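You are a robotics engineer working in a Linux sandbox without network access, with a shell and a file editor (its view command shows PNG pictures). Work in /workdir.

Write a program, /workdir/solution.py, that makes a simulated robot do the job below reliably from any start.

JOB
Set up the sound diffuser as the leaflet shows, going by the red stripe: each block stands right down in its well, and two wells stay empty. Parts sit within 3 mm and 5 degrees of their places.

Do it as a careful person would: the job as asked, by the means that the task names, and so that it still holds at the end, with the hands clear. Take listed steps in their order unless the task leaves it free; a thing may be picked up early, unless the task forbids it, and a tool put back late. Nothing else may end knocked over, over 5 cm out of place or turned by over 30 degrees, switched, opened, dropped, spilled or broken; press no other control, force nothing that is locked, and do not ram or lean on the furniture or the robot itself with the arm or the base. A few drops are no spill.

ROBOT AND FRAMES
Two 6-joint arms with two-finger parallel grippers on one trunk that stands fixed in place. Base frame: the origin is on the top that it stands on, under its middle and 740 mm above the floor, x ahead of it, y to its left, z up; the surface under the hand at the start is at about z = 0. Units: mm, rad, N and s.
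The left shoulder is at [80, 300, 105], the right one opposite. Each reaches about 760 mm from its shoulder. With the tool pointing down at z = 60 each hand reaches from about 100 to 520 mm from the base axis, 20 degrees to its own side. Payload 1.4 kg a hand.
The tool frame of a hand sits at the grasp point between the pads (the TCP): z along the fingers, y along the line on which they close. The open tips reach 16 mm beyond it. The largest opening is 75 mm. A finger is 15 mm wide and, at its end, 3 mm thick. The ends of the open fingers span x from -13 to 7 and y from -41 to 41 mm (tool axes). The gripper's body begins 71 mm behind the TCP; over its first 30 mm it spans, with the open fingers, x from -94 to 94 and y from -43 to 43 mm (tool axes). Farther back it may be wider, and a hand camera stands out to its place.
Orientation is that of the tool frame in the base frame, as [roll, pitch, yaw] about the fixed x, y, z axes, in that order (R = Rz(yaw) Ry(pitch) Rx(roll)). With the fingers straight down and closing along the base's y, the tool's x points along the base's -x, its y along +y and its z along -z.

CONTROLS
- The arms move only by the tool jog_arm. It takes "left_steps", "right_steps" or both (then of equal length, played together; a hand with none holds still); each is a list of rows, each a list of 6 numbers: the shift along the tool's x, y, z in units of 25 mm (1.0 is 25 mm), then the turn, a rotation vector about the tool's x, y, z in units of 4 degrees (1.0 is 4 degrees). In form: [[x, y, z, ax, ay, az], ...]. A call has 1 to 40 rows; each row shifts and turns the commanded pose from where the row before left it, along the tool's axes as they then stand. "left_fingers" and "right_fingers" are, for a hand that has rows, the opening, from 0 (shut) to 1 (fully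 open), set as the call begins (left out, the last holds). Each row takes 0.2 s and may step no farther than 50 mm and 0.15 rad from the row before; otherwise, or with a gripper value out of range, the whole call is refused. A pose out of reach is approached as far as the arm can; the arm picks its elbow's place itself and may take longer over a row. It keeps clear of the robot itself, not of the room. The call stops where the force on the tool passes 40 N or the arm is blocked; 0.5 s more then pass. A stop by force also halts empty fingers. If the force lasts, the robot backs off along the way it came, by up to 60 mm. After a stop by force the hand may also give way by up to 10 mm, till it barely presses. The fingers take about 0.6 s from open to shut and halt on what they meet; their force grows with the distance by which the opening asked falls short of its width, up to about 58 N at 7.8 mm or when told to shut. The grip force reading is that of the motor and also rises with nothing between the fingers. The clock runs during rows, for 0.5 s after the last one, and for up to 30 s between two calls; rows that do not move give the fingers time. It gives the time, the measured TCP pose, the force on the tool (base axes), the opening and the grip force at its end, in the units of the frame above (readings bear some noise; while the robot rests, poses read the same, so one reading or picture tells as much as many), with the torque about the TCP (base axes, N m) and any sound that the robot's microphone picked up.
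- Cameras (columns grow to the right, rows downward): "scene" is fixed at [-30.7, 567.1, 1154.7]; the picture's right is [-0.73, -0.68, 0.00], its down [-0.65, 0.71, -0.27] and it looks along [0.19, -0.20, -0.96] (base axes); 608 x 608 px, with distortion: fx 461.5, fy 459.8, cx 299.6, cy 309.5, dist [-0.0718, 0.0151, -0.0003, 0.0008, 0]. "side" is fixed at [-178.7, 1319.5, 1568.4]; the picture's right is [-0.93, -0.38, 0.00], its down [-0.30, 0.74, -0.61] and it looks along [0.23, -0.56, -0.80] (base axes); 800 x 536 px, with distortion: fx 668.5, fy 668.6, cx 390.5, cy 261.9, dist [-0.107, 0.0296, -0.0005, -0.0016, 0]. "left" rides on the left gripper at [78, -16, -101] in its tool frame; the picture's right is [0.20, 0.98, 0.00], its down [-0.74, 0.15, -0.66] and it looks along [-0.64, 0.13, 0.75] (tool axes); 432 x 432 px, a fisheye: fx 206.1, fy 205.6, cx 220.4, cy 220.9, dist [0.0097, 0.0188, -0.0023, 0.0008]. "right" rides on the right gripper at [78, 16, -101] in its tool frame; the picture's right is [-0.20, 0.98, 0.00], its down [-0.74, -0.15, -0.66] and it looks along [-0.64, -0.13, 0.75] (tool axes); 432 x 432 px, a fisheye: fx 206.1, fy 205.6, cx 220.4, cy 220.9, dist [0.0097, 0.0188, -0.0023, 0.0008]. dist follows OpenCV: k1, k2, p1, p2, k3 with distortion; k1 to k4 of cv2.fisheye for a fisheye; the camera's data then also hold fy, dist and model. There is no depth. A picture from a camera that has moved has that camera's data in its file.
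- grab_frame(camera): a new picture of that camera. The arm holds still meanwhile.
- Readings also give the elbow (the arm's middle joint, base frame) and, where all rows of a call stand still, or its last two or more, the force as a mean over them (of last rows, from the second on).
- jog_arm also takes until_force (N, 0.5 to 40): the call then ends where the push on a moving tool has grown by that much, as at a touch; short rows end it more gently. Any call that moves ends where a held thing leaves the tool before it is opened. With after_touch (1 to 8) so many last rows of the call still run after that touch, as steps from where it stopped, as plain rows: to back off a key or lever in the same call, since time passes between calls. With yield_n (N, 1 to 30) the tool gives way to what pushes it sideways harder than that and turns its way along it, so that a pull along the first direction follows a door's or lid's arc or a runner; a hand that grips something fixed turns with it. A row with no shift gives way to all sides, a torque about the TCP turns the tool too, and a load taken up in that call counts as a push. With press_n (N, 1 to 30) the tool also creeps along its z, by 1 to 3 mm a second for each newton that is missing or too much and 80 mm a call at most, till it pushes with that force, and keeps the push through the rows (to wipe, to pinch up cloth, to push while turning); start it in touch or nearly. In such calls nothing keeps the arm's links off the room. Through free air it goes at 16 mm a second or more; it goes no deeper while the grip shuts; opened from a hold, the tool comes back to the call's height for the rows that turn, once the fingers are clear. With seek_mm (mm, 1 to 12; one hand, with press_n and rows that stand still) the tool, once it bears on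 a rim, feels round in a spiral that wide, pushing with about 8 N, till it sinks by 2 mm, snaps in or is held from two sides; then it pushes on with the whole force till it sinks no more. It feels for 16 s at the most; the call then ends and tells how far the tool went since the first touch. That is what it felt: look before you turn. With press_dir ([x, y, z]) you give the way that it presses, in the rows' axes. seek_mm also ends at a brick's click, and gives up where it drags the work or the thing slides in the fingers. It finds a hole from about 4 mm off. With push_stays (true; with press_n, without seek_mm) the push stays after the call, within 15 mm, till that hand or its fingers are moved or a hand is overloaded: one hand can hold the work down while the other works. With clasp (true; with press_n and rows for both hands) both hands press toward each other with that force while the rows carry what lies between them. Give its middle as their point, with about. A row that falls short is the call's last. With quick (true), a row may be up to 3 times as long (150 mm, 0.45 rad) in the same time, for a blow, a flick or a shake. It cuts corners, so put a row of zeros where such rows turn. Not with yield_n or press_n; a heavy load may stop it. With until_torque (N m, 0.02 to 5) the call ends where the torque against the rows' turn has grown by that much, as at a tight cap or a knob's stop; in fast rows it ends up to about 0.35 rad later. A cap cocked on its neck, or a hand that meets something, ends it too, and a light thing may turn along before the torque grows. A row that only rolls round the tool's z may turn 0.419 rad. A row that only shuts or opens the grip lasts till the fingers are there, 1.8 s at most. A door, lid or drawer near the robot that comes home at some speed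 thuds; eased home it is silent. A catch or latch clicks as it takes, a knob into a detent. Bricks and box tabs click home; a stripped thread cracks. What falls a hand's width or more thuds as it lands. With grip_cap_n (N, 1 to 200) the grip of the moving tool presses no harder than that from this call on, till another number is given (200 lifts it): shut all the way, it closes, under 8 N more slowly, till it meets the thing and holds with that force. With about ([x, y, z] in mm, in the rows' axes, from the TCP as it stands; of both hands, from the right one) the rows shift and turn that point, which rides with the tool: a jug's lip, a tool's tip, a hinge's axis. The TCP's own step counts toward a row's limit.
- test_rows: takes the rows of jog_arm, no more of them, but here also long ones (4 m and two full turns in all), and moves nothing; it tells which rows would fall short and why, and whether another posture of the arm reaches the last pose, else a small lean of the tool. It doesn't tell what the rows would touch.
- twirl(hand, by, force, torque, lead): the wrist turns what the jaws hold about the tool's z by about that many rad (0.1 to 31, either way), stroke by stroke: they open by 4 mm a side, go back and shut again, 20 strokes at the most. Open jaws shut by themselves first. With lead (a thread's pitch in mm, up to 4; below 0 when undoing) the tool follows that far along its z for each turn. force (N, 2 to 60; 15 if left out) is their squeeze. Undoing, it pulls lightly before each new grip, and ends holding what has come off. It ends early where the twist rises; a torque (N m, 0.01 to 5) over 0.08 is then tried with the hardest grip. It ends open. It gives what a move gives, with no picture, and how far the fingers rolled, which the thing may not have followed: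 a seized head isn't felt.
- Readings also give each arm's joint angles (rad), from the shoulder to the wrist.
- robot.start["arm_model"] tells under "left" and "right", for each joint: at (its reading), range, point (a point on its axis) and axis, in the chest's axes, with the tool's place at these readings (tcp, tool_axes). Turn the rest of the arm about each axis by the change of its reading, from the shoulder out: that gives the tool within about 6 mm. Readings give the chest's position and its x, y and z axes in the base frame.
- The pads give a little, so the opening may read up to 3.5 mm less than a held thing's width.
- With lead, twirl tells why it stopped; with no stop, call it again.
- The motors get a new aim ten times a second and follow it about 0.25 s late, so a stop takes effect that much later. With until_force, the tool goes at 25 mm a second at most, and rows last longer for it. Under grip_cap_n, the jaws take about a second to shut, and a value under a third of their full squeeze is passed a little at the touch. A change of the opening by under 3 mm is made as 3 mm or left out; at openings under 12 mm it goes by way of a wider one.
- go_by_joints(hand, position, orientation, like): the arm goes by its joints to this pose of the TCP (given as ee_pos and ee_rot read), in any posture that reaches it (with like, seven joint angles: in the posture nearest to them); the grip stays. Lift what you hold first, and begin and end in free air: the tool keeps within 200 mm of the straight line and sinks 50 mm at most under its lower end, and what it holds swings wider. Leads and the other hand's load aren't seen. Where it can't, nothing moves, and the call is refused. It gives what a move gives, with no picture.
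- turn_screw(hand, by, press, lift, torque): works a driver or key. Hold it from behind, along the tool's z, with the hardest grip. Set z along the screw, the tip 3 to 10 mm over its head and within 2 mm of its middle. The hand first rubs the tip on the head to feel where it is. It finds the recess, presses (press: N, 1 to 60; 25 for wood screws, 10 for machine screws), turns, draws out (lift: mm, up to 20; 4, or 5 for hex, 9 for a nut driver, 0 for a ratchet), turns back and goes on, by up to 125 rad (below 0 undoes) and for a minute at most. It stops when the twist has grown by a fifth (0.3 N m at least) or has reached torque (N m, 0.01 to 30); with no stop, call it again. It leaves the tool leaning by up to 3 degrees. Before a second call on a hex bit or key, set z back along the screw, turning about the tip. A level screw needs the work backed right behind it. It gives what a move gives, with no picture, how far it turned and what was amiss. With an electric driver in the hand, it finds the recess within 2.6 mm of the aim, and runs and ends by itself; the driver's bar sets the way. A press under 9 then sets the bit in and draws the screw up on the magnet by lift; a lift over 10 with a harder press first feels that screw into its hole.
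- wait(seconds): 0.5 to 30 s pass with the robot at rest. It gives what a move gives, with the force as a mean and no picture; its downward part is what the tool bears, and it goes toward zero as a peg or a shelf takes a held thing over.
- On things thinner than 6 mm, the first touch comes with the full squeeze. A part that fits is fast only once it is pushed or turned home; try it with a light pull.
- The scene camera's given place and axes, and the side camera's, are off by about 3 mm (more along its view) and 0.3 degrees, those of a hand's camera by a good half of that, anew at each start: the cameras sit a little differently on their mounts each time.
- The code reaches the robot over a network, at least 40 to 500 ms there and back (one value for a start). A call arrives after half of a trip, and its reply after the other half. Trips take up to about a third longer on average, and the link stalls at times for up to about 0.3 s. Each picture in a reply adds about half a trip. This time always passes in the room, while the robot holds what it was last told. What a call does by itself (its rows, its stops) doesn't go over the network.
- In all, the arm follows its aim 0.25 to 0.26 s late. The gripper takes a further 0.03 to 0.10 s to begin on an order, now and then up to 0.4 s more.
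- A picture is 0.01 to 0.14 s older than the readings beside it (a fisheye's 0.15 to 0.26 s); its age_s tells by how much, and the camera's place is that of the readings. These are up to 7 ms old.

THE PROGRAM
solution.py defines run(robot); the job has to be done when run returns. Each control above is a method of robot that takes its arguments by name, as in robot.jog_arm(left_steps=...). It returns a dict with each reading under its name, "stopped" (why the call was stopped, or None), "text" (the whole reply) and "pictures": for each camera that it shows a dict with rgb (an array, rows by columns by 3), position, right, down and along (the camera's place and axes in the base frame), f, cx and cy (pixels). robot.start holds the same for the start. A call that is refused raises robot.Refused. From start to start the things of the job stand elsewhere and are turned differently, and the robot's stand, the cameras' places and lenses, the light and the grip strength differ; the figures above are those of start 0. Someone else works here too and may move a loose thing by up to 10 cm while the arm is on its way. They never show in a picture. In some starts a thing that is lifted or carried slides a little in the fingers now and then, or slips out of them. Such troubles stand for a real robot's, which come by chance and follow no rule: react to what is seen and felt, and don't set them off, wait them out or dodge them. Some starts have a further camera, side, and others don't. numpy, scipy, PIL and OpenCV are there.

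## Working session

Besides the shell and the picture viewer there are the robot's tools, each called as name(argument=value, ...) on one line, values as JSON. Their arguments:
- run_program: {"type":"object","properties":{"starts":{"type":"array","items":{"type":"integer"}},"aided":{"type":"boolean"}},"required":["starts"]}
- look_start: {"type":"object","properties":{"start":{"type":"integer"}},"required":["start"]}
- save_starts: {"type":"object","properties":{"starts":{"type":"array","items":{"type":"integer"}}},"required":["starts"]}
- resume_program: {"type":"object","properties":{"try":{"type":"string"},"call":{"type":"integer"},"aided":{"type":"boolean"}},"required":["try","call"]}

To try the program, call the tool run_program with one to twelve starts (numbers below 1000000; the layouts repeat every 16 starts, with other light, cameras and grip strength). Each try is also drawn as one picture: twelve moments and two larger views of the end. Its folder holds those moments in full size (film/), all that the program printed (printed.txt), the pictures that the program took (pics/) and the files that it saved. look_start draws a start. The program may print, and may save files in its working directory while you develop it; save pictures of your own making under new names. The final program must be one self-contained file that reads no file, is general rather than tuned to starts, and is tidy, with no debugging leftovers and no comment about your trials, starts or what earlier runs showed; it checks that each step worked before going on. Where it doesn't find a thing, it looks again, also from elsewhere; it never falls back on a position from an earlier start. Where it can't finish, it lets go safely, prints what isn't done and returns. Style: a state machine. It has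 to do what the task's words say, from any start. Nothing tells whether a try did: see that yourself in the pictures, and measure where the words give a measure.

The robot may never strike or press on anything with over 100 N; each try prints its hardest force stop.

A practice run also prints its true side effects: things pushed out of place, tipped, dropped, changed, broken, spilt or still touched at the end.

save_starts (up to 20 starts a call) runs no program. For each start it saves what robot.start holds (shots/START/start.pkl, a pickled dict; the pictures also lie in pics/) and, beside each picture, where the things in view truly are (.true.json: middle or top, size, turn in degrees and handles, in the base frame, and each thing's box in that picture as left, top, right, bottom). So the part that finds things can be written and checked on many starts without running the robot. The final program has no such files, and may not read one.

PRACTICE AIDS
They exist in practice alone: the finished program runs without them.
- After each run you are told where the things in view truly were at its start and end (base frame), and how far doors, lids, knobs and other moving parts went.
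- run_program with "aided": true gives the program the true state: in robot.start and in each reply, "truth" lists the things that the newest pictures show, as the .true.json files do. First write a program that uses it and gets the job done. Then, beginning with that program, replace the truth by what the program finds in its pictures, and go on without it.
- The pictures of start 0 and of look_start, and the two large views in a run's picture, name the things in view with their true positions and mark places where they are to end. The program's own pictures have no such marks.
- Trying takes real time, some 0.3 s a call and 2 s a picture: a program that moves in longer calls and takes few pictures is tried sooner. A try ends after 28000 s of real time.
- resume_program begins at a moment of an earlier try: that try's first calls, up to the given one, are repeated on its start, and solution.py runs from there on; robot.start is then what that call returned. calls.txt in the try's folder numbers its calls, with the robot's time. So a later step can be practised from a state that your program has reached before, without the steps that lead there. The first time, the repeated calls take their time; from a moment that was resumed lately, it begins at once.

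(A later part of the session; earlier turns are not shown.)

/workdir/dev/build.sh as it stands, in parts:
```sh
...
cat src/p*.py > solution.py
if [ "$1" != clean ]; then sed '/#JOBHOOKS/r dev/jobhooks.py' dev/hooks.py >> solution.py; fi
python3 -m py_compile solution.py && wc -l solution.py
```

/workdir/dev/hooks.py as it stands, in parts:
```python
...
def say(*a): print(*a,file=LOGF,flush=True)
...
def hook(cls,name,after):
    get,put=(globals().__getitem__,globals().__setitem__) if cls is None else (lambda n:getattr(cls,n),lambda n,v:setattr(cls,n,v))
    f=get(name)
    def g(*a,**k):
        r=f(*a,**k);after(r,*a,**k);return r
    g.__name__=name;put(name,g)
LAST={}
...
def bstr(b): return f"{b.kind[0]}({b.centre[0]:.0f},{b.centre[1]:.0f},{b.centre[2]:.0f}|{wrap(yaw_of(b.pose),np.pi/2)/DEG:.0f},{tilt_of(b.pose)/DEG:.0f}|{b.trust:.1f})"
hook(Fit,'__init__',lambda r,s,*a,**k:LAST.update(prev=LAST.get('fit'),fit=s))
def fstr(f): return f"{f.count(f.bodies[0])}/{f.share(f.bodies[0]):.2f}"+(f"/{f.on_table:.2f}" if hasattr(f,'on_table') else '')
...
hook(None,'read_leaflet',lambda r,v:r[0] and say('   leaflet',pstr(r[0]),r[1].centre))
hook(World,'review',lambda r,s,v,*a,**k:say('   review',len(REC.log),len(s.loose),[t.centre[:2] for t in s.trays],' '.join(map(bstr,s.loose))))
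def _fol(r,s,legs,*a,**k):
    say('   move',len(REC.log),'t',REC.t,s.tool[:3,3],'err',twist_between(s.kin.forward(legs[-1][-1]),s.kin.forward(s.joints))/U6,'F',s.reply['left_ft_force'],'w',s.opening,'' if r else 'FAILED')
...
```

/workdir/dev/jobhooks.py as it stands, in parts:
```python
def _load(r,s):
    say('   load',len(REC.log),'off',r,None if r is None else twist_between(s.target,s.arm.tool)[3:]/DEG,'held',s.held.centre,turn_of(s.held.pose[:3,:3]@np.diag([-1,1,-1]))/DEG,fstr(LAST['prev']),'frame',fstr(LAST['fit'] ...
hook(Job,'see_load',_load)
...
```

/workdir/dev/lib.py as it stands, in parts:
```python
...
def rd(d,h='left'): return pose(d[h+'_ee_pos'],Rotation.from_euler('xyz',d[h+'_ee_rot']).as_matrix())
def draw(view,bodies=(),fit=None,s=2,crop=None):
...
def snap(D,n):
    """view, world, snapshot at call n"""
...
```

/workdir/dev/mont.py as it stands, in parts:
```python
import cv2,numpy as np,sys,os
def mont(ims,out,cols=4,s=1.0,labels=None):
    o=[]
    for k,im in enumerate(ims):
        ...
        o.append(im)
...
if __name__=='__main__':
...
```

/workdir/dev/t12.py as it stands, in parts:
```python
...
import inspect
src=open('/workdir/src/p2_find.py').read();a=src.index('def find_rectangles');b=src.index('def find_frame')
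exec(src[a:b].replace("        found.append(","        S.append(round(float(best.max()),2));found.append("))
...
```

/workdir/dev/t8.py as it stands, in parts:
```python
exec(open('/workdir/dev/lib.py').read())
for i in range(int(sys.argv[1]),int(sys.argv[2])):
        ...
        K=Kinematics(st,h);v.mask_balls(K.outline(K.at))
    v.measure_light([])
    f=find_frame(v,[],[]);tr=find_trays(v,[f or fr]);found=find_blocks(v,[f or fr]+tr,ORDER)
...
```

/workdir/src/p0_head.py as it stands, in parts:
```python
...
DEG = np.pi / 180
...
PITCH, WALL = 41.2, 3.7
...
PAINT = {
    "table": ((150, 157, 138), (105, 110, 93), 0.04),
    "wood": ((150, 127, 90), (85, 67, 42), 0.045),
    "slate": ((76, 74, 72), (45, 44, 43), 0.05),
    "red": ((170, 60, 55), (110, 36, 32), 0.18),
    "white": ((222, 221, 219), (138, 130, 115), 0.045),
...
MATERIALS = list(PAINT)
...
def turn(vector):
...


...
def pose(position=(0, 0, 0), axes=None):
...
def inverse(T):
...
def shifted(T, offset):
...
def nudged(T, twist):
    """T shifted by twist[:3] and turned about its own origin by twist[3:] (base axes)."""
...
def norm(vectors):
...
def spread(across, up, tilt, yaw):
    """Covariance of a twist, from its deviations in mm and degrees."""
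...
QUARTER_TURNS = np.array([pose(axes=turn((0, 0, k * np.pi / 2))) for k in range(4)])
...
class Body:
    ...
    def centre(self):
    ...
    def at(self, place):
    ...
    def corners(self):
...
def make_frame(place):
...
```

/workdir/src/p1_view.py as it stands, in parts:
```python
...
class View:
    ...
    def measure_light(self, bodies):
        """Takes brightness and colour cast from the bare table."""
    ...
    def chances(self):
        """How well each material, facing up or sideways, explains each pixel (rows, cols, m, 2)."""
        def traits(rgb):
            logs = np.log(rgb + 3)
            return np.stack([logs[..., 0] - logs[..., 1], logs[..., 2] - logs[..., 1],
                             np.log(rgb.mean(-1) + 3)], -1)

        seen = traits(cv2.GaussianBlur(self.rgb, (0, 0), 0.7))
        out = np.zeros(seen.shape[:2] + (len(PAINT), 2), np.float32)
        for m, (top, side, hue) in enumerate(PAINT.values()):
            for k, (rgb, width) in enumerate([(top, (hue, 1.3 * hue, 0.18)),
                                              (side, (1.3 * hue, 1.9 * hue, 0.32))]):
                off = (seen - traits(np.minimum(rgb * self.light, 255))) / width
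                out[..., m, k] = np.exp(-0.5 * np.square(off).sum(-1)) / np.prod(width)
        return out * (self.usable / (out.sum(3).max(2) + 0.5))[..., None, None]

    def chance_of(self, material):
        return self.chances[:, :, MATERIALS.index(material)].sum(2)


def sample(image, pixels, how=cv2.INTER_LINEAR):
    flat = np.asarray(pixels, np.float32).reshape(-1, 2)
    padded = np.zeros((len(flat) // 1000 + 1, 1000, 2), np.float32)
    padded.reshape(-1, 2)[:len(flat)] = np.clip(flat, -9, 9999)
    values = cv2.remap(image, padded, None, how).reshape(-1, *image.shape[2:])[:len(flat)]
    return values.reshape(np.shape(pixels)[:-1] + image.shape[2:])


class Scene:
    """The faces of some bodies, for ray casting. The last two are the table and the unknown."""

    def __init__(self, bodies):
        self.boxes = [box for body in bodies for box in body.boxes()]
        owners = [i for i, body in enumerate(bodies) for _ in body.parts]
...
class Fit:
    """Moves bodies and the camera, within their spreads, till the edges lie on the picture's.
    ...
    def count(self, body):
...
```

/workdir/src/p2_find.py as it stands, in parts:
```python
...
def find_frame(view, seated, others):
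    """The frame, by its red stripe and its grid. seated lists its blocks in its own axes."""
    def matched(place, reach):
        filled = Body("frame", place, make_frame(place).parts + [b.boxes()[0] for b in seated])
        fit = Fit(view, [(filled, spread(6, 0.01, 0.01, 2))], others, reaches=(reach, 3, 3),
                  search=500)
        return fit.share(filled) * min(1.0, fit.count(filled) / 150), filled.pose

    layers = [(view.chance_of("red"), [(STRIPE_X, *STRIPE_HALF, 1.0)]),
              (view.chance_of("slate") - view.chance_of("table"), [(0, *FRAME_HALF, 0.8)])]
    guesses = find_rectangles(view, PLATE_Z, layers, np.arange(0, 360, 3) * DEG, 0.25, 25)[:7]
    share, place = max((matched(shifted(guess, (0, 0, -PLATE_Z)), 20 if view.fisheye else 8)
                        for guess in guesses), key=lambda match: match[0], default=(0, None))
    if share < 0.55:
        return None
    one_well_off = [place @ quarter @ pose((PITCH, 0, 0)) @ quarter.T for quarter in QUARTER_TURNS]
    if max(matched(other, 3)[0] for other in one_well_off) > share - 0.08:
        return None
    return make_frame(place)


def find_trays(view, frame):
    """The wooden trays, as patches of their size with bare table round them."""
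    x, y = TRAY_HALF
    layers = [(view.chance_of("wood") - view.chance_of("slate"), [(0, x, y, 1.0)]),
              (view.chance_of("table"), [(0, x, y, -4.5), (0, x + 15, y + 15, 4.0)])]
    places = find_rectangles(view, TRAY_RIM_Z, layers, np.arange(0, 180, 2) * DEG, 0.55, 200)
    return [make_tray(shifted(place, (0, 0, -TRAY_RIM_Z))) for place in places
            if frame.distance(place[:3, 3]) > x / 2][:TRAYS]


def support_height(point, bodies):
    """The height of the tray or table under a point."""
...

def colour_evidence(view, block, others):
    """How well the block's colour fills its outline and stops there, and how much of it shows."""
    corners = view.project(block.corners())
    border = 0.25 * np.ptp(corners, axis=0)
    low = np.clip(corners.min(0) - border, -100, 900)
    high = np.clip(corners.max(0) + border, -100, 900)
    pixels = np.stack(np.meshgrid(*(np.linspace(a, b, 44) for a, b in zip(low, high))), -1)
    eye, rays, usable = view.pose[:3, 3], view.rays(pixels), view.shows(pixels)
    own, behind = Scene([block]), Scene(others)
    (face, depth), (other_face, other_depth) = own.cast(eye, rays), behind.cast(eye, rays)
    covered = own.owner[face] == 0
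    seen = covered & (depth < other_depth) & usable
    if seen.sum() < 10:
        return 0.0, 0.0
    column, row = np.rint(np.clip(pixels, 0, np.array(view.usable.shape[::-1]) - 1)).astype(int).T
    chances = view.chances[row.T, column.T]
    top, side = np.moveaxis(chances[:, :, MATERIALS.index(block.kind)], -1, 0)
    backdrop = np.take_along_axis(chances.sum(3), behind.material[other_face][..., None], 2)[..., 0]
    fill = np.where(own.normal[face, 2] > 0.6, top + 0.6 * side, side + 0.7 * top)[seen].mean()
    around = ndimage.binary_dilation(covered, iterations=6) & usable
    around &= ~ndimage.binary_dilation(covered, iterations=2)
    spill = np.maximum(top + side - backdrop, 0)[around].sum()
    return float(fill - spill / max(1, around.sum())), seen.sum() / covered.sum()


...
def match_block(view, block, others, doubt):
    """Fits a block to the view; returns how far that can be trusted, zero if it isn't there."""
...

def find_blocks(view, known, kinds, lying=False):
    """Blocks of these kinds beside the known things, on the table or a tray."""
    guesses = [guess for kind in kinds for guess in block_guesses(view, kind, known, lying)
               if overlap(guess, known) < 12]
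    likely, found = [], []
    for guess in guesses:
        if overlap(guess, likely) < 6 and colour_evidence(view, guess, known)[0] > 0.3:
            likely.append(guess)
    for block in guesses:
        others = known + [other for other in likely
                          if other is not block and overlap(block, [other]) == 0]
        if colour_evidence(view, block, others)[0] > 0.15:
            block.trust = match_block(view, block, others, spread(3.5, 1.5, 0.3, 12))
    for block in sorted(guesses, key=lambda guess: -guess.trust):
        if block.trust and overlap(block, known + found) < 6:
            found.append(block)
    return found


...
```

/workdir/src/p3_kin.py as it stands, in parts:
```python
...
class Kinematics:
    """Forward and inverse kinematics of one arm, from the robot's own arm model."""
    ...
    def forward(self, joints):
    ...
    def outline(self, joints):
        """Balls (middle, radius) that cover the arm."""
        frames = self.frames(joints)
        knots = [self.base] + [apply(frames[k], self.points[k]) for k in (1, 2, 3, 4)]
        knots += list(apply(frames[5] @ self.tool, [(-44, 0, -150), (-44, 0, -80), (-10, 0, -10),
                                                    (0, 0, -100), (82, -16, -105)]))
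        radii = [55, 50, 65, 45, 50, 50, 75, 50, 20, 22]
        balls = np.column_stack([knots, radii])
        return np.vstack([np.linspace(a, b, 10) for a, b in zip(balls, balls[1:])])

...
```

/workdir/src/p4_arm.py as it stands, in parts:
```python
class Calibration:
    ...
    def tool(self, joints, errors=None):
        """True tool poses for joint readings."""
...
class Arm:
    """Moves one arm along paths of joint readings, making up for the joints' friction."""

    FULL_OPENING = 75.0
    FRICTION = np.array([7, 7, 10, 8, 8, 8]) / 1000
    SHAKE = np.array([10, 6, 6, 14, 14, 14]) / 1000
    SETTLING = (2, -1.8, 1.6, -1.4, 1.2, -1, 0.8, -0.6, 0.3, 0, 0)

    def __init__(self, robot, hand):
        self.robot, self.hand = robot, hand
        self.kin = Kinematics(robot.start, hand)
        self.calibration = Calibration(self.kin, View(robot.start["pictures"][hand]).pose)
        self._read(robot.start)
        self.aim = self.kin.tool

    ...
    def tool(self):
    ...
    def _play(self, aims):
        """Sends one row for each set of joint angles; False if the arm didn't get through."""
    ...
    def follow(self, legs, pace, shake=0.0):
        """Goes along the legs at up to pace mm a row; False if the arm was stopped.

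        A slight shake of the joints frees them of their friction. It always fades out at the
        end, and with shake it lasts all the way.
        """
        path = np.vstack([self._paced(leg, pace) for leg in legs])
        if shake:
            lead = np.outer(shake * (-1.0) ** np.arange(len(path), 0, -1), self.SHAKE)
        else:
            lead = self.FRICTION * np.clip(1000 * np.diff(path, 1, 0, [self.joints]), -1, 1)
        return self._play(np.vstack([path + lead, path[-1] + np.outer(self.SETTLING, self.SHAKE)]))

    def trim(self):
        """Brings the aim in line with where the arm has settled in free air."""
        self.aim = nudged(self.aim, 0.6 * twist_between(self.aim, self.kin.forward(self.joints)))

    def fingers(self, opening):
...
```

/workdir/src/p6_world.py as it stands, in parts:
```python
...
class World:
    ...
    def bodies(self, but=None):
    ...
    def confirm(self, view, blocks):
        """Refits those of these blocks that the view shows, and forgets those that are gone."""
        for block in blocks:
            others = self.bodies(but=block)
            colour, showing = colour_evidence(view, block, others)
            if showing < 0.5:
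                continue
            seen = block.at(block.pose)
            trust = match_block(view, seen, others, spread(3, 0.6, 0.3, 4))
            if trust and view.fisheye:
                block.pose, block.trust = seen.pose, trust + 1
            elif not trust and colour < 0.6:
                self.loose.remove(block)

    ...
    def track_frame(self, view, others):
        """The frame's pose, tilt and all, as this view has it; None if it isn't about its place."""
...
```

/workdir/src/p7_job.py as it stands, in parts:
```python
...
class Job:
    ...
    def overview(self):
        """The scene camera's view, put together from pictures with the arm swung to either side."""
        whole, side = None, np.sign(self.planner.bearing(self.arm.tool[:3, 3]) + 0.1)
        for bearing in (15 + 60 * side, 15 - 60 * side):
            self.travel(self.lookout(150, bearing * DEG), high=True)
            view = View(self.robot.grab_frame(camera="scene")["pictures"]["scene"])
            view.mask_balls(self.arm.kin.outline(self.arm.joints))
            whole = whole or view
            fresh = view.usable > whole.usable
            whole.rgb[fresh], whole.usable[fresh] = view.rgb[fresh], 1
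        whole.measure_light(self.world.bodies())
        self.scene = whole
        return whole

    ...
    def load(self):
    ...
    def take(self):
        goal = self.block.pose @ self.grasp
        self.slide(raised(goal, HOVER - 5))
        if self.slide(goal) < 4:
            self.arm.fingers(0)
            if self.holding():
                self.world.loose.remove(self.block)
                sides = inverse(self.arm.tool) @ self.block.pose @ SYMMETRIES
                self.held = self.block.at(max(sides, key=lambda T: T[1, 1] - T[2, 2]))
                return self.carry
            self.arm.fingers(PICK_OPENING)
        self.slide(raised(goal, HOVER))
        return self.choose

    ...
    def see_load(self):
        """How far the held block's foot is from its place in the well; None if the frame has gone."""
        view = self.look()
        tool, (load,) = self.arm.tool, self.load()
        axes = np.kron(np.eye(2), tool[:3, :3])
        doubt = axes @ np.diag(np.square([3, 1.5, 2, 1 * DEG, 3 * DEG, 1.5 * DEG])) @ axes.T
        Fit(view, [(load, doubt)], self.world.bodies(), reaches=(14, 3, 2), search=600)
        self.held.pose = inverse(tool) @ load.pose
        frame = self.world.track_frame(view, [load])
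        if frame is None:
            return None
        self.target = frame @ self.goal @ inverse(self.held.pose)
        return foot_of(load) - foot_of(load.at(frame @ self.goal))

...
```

View /workdir/v/a.png

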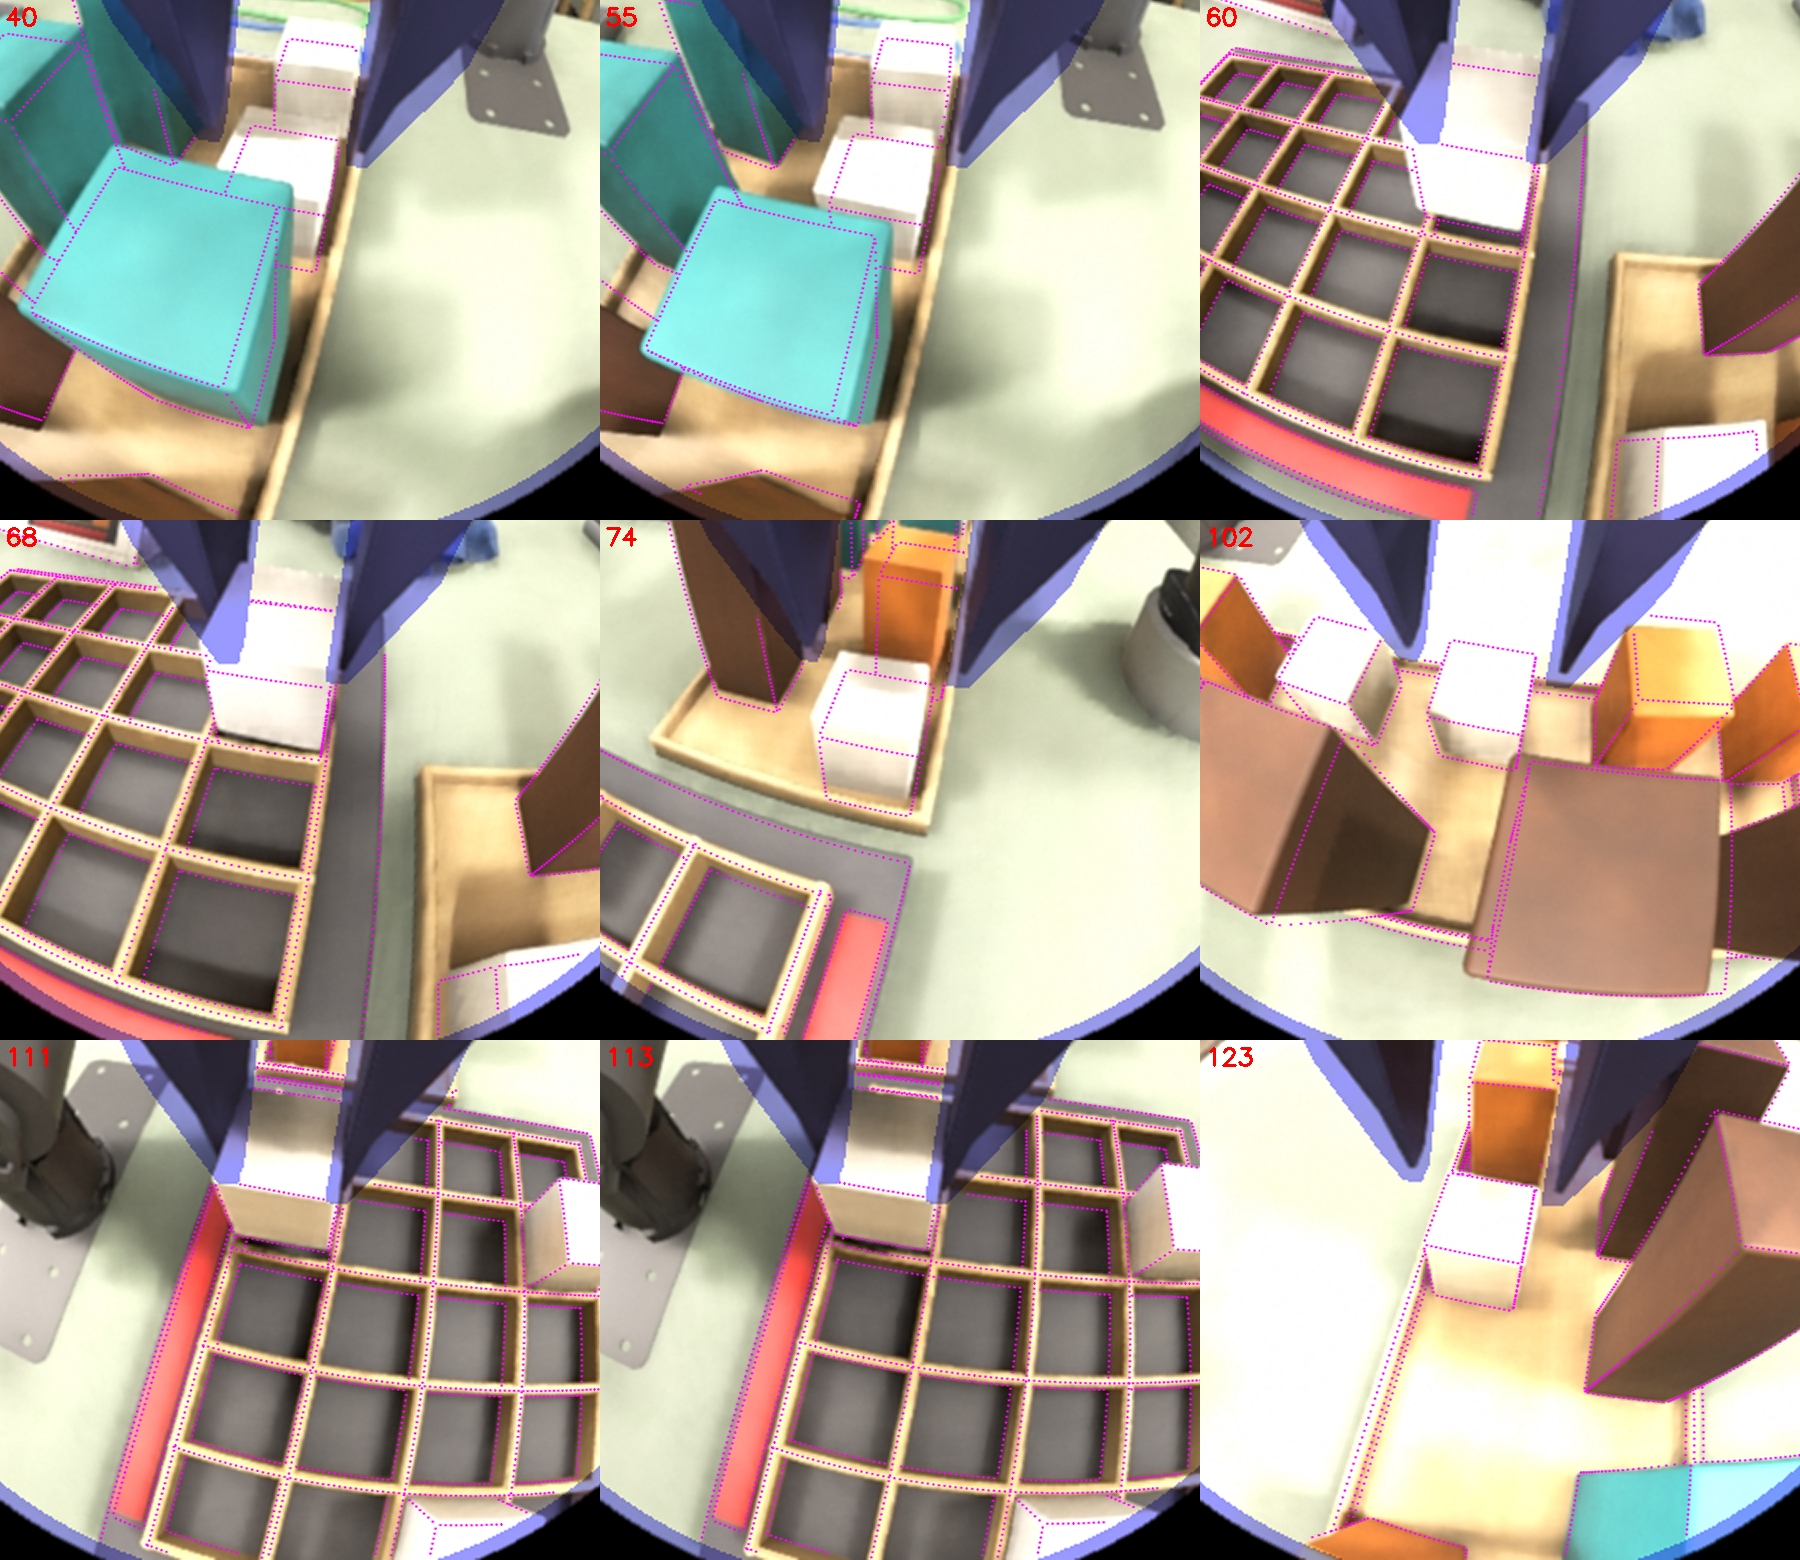

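```bash
cd /workdir && python3 - <<'E'
s=open('src/p1_view.py').read()
a=s.index("        for m, (top, side, hue) in enumerate(PAINT.values()):");b=s.index("def sample(")
s=s[:a]+'''        for m, (top, side, hue) in enumerate(PAINT.values()):
            for k, (rgb, width, shade) in enumerate([(top, (hue, 1.3 * hue, 0.12), 0.2),
                                                     (side, (1.3 * hue, 1.9 * hue, 0.2), 0.32)]):
                for step in (-2, -1, 0, 1, 2):
                    lit = np.minimum(rgb * self.light * np.exp(shade * step), 255)
                    off = (seen - np.float32(traits(lit))) / np.float32(width)
                    out[..., m, k] += (np.exp(-0.5 * np.einsum("rcn,rcn->rc", off, off))
                                       * np.float32(0.5 * np.exp(-0.7 * step ** 2) / np.prod(width)))
        return out * (self.usable / (out.sum(3).max(2) + 0.5))[..., None, None]

    def chance_of(self, material):
        return self.chances[:, :, MATERIALS.index(material)].sum(2)

    def mask_room(self):
        """Leaves only the table and what stands on it."""
        bare = ndimage.binary_opening(self.chance_of("table") > 0.5, iterations=2)
        labels = ndimage.label(ndimage.binary_dilation(bare, iterations=4))[0]
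        top = np.argwhere(labels == np.bincount(labels[bare], minlength=1).argmax())[:, ::-1]
        self.usable &= cv2.fillConvexPoly(np.zeros_like(self.usable),
                                          cv2.convexHull(top.astype(np.int32)), 1)
        self.chances *= self.usable[..., None, None]


'''+s[b:]
open('src/p1_view.py','w').write(s)
s=open('src/p2_find.py').read()
s=s.replace("[(0, x, y, 1.0)]","[(0, x, y, 2.0)]").replace("* DEG, 0.55, 200)","* DEG, 0.8, 200)")
open('src/p2_find.py','w').write(s)
s=open('src/p7_job.py').read()
s=s.replace("        self.scene = whole\n","        whole.mask_room()\n        self.scene = whole\n")
open('src/p7_job.py','w').write(s)
s=open('dev/t8.py').read()
s=s.replace("v.measure_light([])","v.measure_light([]);v.mask_room()").replace("len(tr)","[tuple(t.centre[:2].astype(int).tolist()) for t in tr]")
open('dev/t8.py','w').write(s)
E
(python3 dev/t8.py 0 12 > /tmp/a.txt &  python3 dev/t8.py 12 24 > /tmp/b.txt; wait; cat /tmp/a.txt /tmp/b.txt)
cat > dev/t14.py <<'E'
exec(open('/workdir/dev/lib.py').read())
D=load(sys.argv[1])
for s in D['snaps']:
    if s['whole']:
        v,w,s=snap(D,s['n']);t=time.time();v.mask_room();print(time.time()-t);f=find_frame(v,[],[]);tr=find_trays(v,f);print([t.centre for t in tr])
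        cv2.imwrite('v/a.png',np.hstack([draw(v,tr,s=1)]+[np.repeat(255*v.chance_of(m)[...,None].clip(0,1),3,2).astype(np.uint8) for m in('wood','table')]));break
E
python3 dev/t14.py 015
```

```text
0.6059653759002686
[array([210., 561.,   0.]), array([207., -51.,   0.])]Traceback (most recent call last):
  File "/workdir/dev/t8.py", line 7, in <module>
    f=find_frame(v,[],[]);tr=find_trays(v,[f or fr]);found=find_blocks(v,[f or fr]+tr,ORDER)
                             ~~~~~~~~~~^^^^^^^^^^^^^
  File "/workdir/src/p2_find.py", line 63, in find_trays
    if frame.distance(place[:3, 3]) > x / 2][:TRAYS]
       ^^^^^^^^^^^^^^
AttributeError: 'list' object has no attribute 'distance'
Traceback (most recent call last):
  File "/workdir/dev/t8.py", line 7, in <module>
    f=find_frame(v,[],[]);tr=find_trays(v,[f or fr]);found=find_blocks(v,[f or fr]+tr,ORDER)
                             ~~~~~~~~~~^^^^^^^^^^^^^
  File "/workdir/src/p2_find.py", line 63, in find_trays
    if frame.distance(place[:3, 3]) > x / 2][:TRAYS]
       ^^^^^^^^^^^^^^
AttributeError: 'list' object has no attribute 'distance'
```

View /workdir/v/a.png

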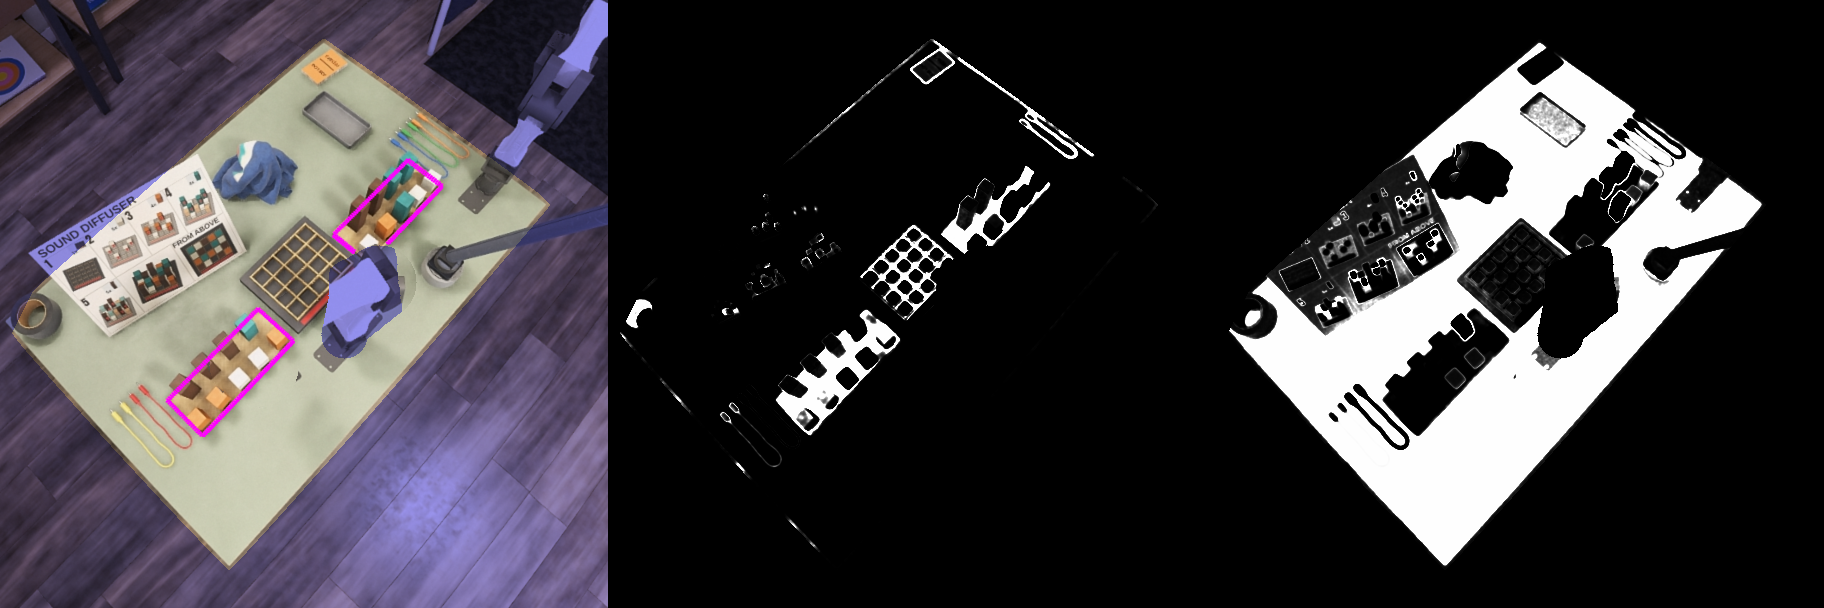

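```bash
cd /workdir && sed -i 's/find_trays(v,\[f or fr\])/find_trays(v,f or fr)/' dev/t8.py && sed -i 's/75, 50, 20, 22\]/75, 50, 25, 36]/' src/p3_kin.py && (python3 dev/t8.py 0 12 > /tmp/a.txt &  python3 dev/t8.py 12 24 > /tmp/b.txt; wait; cat /tmp/a.txt /tmp/b.txt | tr -d "' ")
```

```text
0[-5.52-5.870.][(210,561),(207,-51)]miss[]false[]6.9
1[-2.88-5.4-0.][(213,558),(210,-51)]miss[]false[w(436,445)1.1]7.3
2[-8.873.260.][(204,-39),(192,594)]miss[]false[]7.3
3[-6.17.77-0.][(210,-36),(201,576)]miss[]false[]7.7
4[-4.992.30.][(210,-42),(210,594)]miss[]false[]7.6
5[-0.83.140.][(213,-42),(210,594)]miss[]false[w(480,484)1.2]7.8
6[0.695.37-0.][(219,570),(216,-39)]miss[o433,o634]false[]7.9
7[3.129.220.][(219,576),(219,-36)]miss[o432]false[]7.6
8[-2.010.97-0.][(216,-45),(216,564)]miss[]false[w(443,468)1.2]8.5
9[0.28-5.120.][(219,-51),(216,579)]miss[]false[]7.9
10[3.58-3.790.][(222,-48),(222,561)]miss[]false[w(461,449)1.2]8.2
11[4.694.390.][(219,570),(219,-63)]miss[]false[]7.9
12[1.449.60.][(216,-39),(207,603)]miss[]false[o(673,-232)1.4]8.0
13[-3.563.53-0.][(213,567),(210,-42)]miss[]false[]8.0
140[(219,-42),(192,624)]miss[]false[]8.0
150[(225,-48),(213,618)]miss[o433,t466]false[]7.8
16[2.780.15-0.][(219,564),(216,-45)]miss[]false[]7.3
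17[-0.290.71-0.][(216,564),(213,-45)]miss[]false[]8.0
18[-1.912.060.][(210,-39),(201,627)]miss[o439]false[]8.0
19[0.54-4.3-0.][(216,-48),(213,582)]miss[]false[w(467,473)1.2]7.8
20[1.89-3.550.][(219,-51),(219,582)]miss[]false[w(463,448)1.1]8.0
21[4.42-0.070.][(219,-45),(219,564)]miss[o432]false[]7.7
22[-2.24-3.750.][(219,561),(216,-48)]miss[]false[w(418,479)1.2]7.8
23[1.52-4.170.][(213,-48),(216,579)]miss[]false[]7.7
```

```bash
cd /workdir && cat > dev/t15.py <<'E'
exec(open('/workdir/dev/lib.py').read())
import re
run=glob.glob(f'/workdir/runs/{sys.argv[1]}*')[-1]
D=load(sys.argv[1]);st=D['start'];kin=Kinematics(st,'left')
prev=None
for l in open(run+'/log.txt'):
    m=re.match(r'\s+move (\d+) .* err \[(.*?)\] F',l)
    if m:
        n=int(m[1]);k,e=D['log'][n-1][1:]
        if 'left_steps' not in k: continue
        err=np.array(m[2].split(),float)*np.r_[1,1,1,DEG,DEG,DEG];T=rd(e);q=kin.inverse(T);qa=kin.inverse(nudged(T,-err))
        if prev is not None and n>=int(sys.argv[2]) and n<int(sys.argv[3]): print(n,len(k['left_steps']),'r',round(norm((T[:3,3]-kin.base)[:2])),'dq',((qa-prev)*1000).round().astype(int),'err',((q-qa)*1000).round().astype(int),err[:3])
        prev=q
E
python3 dev/t15.py 015 34 100
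```

```text
34 20 r 473 dq [ 221  604 -876   33   -4    0] err [ -1  10 -15   8   3  -3] [ 1.3 -0.2 -0.8]
36 12 r 472 dq [36 -4  3 -1 -3  4] err [  0 -11  10  -6   1   2] [-0.2  0.7  2.8]
39 17 r 442 dq [ -26 -115  670 -344  -41 -194] err [-2 11  7 -3 -1  3] [ 0.5  1.3 -6.4]
41 23 r 303 dq [-230 -495  198  315   38  187] err [ 3  1  3 -1 -1 -2] [-0.9 -0.4 -0.9]
44 20 r 472 dq [ 223  607 -882   36    5    4] err [-5  5 -5  5 -5 -4] [ 1.8  0.6 -1.1]
46 26 r 201 dq [-532 -991 1242  -19   -1   -9] err [-2 -5  6 -2 -2 -3] [-0.6  0.9 -0.5]
48 37 r 214 dq [-2115    50   -40    -9    -1   -17] err [-3  3  4  0 -5 -6] [-0.2 -0.3 -1.5]
51 15 r 474 dq [ 2689   941 -1211    27    12    39] err [ -1  18 -23  12   3   2] [ 1.  -0.9 -2.6]
54 17 r 444 dq [ -16  -64  573 -244  -32 -208] err [-3  8 -7  0  1 -4] [ 2.2 -1.1 -1.3]
56 12 r 447 dq [  0  14 -10  -5  -2   5] err [  1 -10  -3   5   1   5] [-0.7  0.4  5. ]
57 17 r 448 dq [  -1    6  156 -155    0   -3] err [ 0 -6 -5  3  2  2] [ 0.3 -0.8  3.7]
59 40 r 252 dq [-838 -785  834  -31   98  680] err [-3 -5  1  4 -7 -5] [-1.3  0.4  0.8]
61 15 r 257 dq [ 28 -57  48 -73  53  22] err [-1 -4 -1  1 -2  3] [-0.1  0.   1. ]
63 14 r 256 dq [ 24 -46  61 -64  32   1] err [-2  0  0  3 -1  2] [-0.5  0.6 -0.1]
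65 13 r 256 dq [  2  42 -42  41 -12 -18] err [-1 -5  0  4 -4  0] [-1.2  0.1  1. ]
67 18 r 257 dq [  1  25  59 -71   1   0] err [ 2 -4 -3  4 -1  6] [-0.4 -0.7  1.6]
70 14 r 253 dq [ 22 -43 -63  76  28 -10] err [ 1 -2  2  7  2  6] [-1.8  1.  -0.3]
73 35 r 252 dq [ 536  -28  100  -96 -275 -914] err [ 2 -2 -1 -1  1  3] [-0.1 -0.6  0.8]
77 12 r 250 dq [ 19  61 -51  55  32  10] err [ 0 -1  1  7  3 -1] [-0.4  1.9 -0.1]
79 12 r 253 dq [ -1   5  16 -27  -4   2] err [-1  0 -5  2  1 -5] [ 1.1 -0.5  1.2]
80 17 r 255 dq [   2   36  125 -157    0    6] err [ -2  -3 -11   4  -1   0] [ 1.5 -2.1  3.4]
81 17 r 252 dq [   2  -36 -127  172    0   -1] err [-2  1 -2  4  0  2] [0.2 0.5 0.4]
83 14 r 253 dq [ 1 -1  2 -4  0 -1] err [-2  0 -2 -1  1  2] [ 0.8 -0.3  0.5]
85 12 r 252 dq [  3   4  18 -19   0  -1] err [2 0 0 0 3 3] [-0.1  0.2 -0.1]
86 16 r 255 dq [  -2   34  121 -157   -4   -3] err [ 2  1 -8 -1  2  0] [ 1.1 -2.7  2. ]
88 36 r 266 dq [-1119     3  -209   190    85   410] err [ 6 -1 -4  2 -1  3] [ 0.7 -1.8  1.4]
90 12 r 260 dq [ -5 -36  33 -13   5   3] err [-2  4  1  0 -2 -1] [-0.3  0.2 -1.4]
92 13 r 261 dq [  1  -3  57 -66   4   3] err [-2  2 -2  2  0  1] [0.2 0.6 0. ]
94 18 r 262 dq [  4  24  59 -75   0   0] err [-3 -1 -8  6 -2 -1] [1.1 0.6 2.3]
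97 14 r 263 dq [  3 -26 -89 105   7  -5] err [-5  3  3 -3  0 -1] [-0.2  1.2 -1.5]
```

```bash
cd /workdir && python3 - <<'E'
s=open('src/p4_arm.py').read()
s=s.replace("SHAKE = np.array([10, 6, 6, 14, 14, 14]) / 1000","SHAKE = np.array([10, 7, -9, 14, 14, 14]) / 1000")
s=s.replace('''        if shake:
            lead = np.outer(shake * (-1.0) ** np.arange(len(path), 0, -1), self.SHAKE)
        else:
            lead = self.FRICTION * np.clip(1000 * np.diff(path, 1, 0, [self.joints]), -1, 1)
        return self._play(np.vstack([path + lead, path[-1] + np.outer(self.SETTLING, self.SHAKE)]))
''','''        if shake:
            lead = np.outer(shake * (-1.0) ** np.arange(len(path), 0, -1), self.SHAKE)
        else:
            lead = self.FRICTION * np.clip(1000 * np.diff(path, 1, 0, [self.joints]), -1, 1)
        lead = np.vstack([lead, np.outer(self.SETTLING, self.SHAKE)])
        path = np.vstack([path] + [path[-1]] * len(self.SETTLING))
        reach = norm((self.kin.forward(path)[:, :3, 3] - self.kin.base)[:, :2])
        lead[:, 1:3] *= np.maximum(1, reach / self.EASY_REACH)[:, None]
        return self._play(path + lead)
''')
s=s.replace("    SETTLING =","    EASY_REACH = 240.0  # beyond it, the friction of shoulder and elbow grows with their load\n    SETTLING =")
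open('src/p4_arm.py','w').write(s)

s=open('src/p2_find.py').read()
a=s.index("    if share < 0.55:");b=s.index("def find_trays")
s=s[:a]+'''    while share > 0.5:
        rival = max((matched(place @ quarter @ pose((PITCH, 0, 0)) @ quarter.T, 3)
                     for quarter in QUARTER_TURNS), key=lambda match: match[0])
        if rival[0] < share + 0.02:
            return make_frame(place) if rival[0] < share - 0.07 else None
        share, place = rival
    return None


'''+s[b:]
s=s.replace('''def find_blocks(''','''def gripped(place):
    """The nearest pose (tool frame) that a block can have between the shut fingers."""
    return pose(place[:3, 3] * (1, 0, 1), turn((0, np.arctan2(place[0, 2], place[2, 2]), 0)))


def match_load(view, held, tool, others):
    """The held block as the view has it. It counts as having slid only if that fits clearly better."""
    axes, best, best_count = np.kron(np.eye(2), tool[:3, :3]), None, -np.inf
    for slide, reach in ((0.8, 4), (4, 14), (14, 40)):
        load = held.at(tool @ gripped(held.pose))
        doubt = np.diag(np.square([slide, 0.6, slide, 0.3 * DEG, 1.3 * slide * DEG, 0.5 * DEG]))
        fit = Fit(view, [(load, axes @ doubt @ axes.T)], others, reaches=(reach, 3, 2),
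                  search=60 * reach)
        if fit.count(load) > 1.2 * best_count + 3:
            best, best_count = load, fit.count(load)
            load.trust = fit.share(load)
    return best


def find_blocks(''')
open('src/p2_find.py','w').write(s)

s=open('src/p6_world.py').read()
s=s.replace('''        for block in blocks:
            others''','''        for block in sorted(blocks, key=lambda b: norm(b.centre - view.pose[:3, 3])):
            others''')
s=s.replace('''            seen = block.at(block.pose)
            trust = match_block(view, seen, others, spread(3, 0.6, 0.3, 4))''','''            seen = block.at(at_rest(block, self.trays))
            trust = match_block(view, seen, others, spread(3, 0.8, 0.3, 4))''')
s=s.replace("colour < 0.6:","colour < 0.3:")
open('src/p6_world.py','w').write(s)
s=open('src/p2_find.py').read()
s=s.replace('''def colour_evidence(''','''def at_rest(block, bodies):
    """The pose in which a block rests flat on the tray or table, if it is that close to it."""
    up = max(np.vstack([block.pose[:3, :3].T, -block.pose[:3, :3].T]), key=lambda axis: axis[2])
    level = block.at(nudged(block.pose, np.r_[0, 0, 0, np.cross(up, (0, 0, 1))]))
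    drop = level.corners()[:, 2].min() - support_height(block.centre, bodies)
    flat = up[2] > np.cos(3 * DEG) and abs(drop) < 7
    return shifted(level.pose, (0, 0, -drop)) if flat else block.pose


def colour_evidence(''')
open('src/p2_find.py','w').write(s)

s=open('src/p7_job.py').read()
a=s.index("        tool, (load,) = self.arm.tool");b=s.index("        frame = self.world.track_frame(view, [load])")
s=s[:a]+'''        load = match_load(view, self.held, self.arm.tool, self.world.bodies())
        self.held.pose = inverse(self.arm.tool) @ load.pose
'''+s[b:]
s=s.replace("self.block.at(max(sides, key=lambda T: T[1, 1] - T[2, 2]))","self.block.at(gripped(max(sides, key=lambda T: T[1, 1] - T[2, 2])))")
open('src/p7_job.py','w').write(s)
s=open('dev/jobhooks.py').read()
s=s.replace("fstr(LAST['prev']),'frame'","' '.join(map(fstr,FITS[-4:-1])),'frame'")
open('dev/jobhooks.py','w').write(s)
s=open('dev/hooks.py').read()
s=s.replace("LAST={}","LAST={};FITS=[]").replace("LAST.update(prev=LAST.get('fit'),fit=s))","(LAST.update(fit=s),FITS.append(s),FITS.__delitem__(slice(0,-5))))")
a=s.index("hook(World,'review'");b=s.index("def _fol")
s=s[:a]+'''def _diff(name):
    f=getattr(World,name)
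    def g(s,v,*a,**k):
        old={id(b):(b,b.pose) for b in s.loose};r=f(s,v,*a,**k);now={id(b) for b in s.loose}
        say('  ',name,len(REC.log),len(s.loose),' '.join(['-'+bstr(b) for i,(b,_) in old.items() if i not in now]+['+'+bstr(b) for b in s.loose if id(b) not in old]
            +[f'~{bstr(b)}{norm(b.centre-old[id(b)][1][:3,3]):.0f}' for b in s.loose if name=='confirm' and id(b) in old and norm(b.centre-old[id(b)][1][:3,3])>4]),
            [t.centre[:2].tolist() for t in s.trays] if not v.fisheye and name=='review' else '')
        return r
    setattr(World,name,g)
_diff('review');_diff('confirm')
'''+s[b:]
open('dev/hooks.py','w').write(s)
E
dev/build.sh
```

```text
1696 solution.py
```

run_program(starts=[0,1], aided=true)

```text
start 0: the program ran to its end; ended at 806 s after 306 calls; force stops 0; side effects: df block10 is still touched; picture: runs/016_start0/film.png
truly, at the start (base frame, mm): diffuser frame middle [260.0, 260.0, 20.0], turned -90.0 degrees; short block middle [181.0, 499.0, 28.0], turned -95.0 degrees; short block middle [181.0, 88.0, 28.0], turned -88.0 degrees; short block middle [181.0, 566.0, 28.0], turned -92.0 degrees; short block middle [181.0, -180.0, 28.0], turned -85.0 degrees; short block middle [181.0, -113.0, 28.0], turned -89.0 degrees; medium block middle [181.0, 432.0, 40.0], turned -93.0 degrees; medium block middle [181.0, 633.0, 40.0], turned -86.0 degrees; medium block middle [181.0, 700.0, 40.0], turned -90.0 degrees; medium block middle [181.0, 21.0, 40.0], turned -94.0 degrees; long block middle [181.0, -46.0, 53.0], turned -87.0 degrees; long block middle [251.0, 466.0, 53.0], turned -91.0 degrees; long block middle [251.0, -146.0, 53.0], turned -95.0 degrees; long block middle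 [251.0, -79.0, 53.0], turned -88.0 degrees; extra long block middle [251.0, 600.0, 65.0], turned -92.0 degrees; extra long block middle [251.0, 667.0, 65.0], turned -85.0 degrees
truly, at the end (base frame, mm): diffuser frame middle [260.0, 260.0, 20.0], turned -90.0 degrees; short block middle [280.0, 342.0, 48.0], turned -180.0 degrees; short block middle [281.0, 178.0, 50.0], turned 0.0 degrees; short block middle [199.0, 301.0, 48.0], turned -180.0 degrees; short block middle [322.0, 301.0, 48.0], turned 1.0 degrees; short block middle [239.0, 219.0, 48.0], turned 0.0 degrees; medium block middle [239.0, 342.0, 60.0], turned -180.0 degrees; medium block middle [199.0, 178.0, 60.0], turned -1.0 degrees; medium block middle [322.0, 219.0, 60.0], turned 180.0 degrees; medium block middle [240.0, 260.0, 60.0], turned -91.0 degrees; long block middle [181.0, -46.0, 53.0], turned -87.0 degrees; long block middle [323.0, 179.0, 95.0], turned 90.0 degrees; long block middle [322.0, 342.0, 73.0], turned -1.0 degrees; long block middle [281.0, 219.0, 73.0], turned 0.0 degrees; extra long block middle [251.0, 600.0, 65.0], turned -92.0 degrees; extra long block middle [251.0, 667.0, 65.0], turned -85.0 degrees
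CRASH
END t 806.1 calls 306 real 997 cpu 71

start 1: the program ran to its end; ended at 541 s after 167 calls; force stops 0; side effects: df block5 is still touched; picture: runs/016_start1/film.png
truly, at the start (base frame, mm): diffuser frame middle [260.0, 260.0, 20.0], turned -90.0 degrees; short block middle [181.0, 499.0, 28.0], turned -95.0 degrees; short block middle [181.0, 88.0, 28.0], turned -88.0 degrees; short block middle [181.0, 566.0, 28.0], turned -92.0 degrees; short block middle [181.0, -180.0, 28.0], turned -85.0 degrees; short block middle [181.0, -113.0, 28.0], turned -89.0 degrees; medium block middle [181.0, 432.0, 40.0], turned -93.0 degrees; medium block middle [181.0, 633.0, 40.0], turned -86.0 degrees; medium block middle [181.0, 700.0, 40.0], turned -90.0 degrees; medium block middle [181.0, 21.0, 40.0], turned -94.0 degrees; long block middle [181.0, -46.0, 53.0], turned -87.0 degrees; long block middle [251.0, 466.0, 53.0], turned -91.0 degrees; long block middle [251.0, -146.0, 53.0], turned -95.0 degrees; long block middle [251.0, -79.0, 53.0], turned -88.0 degrees; extra long block middle [251.0, 600.0, 65.0], turned -92.0 degrees; extra long block middle [251.0, 667.0, 65.0], turned -85.0 degrees
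truly, at the end (base frame, mm): diffuser frame middle [260.0, 260.0, 20.0], turned -90.0 degrees; short block middle [199.0, 301.0, 48.0], turned 90.0 degrees; short block middle [281.0, 342.0, 48.0], turned 180.0 degrees; short block middle [240.0, 219.0, 48.0], turned -180.0 degrees; short block middle [321.0, 301.0, 48.0], turned 1.0 degrees; short block middle [281.0, 178.0, 48.0], turned -1.0 degrees; medium block middle [319.0, 219.0, 71.0], turned -90.0 degrees; medium block middle [181.0, 633.0, 40.0], turned -86.0 degrees; medium block middle [181.0, 700.0, 40.0], turned -90.0 degrees; medium block middle [181.0, 21.0, 40.0], turned -94.0 degrees; long block middle [181.0, -46.0, 53.0], turned -87.0 degrees; long block middle [251.0, 465.0, 53.0], turned -91.0 degrees; long block middle [251.0, -146.0, 53.0], turned -95.0 degrees; long block middle [251.0, -79.0, 53.0], turned -88.0 degrees; extra long block middle [251.0, 599.0, 65.0], turned -92.0 degrees; extra long block middle [251.0, 666.0, 65.0], turned -85.0 degrees
CRASH
END t 539.7 calls 167 real 592 cpu 42
```

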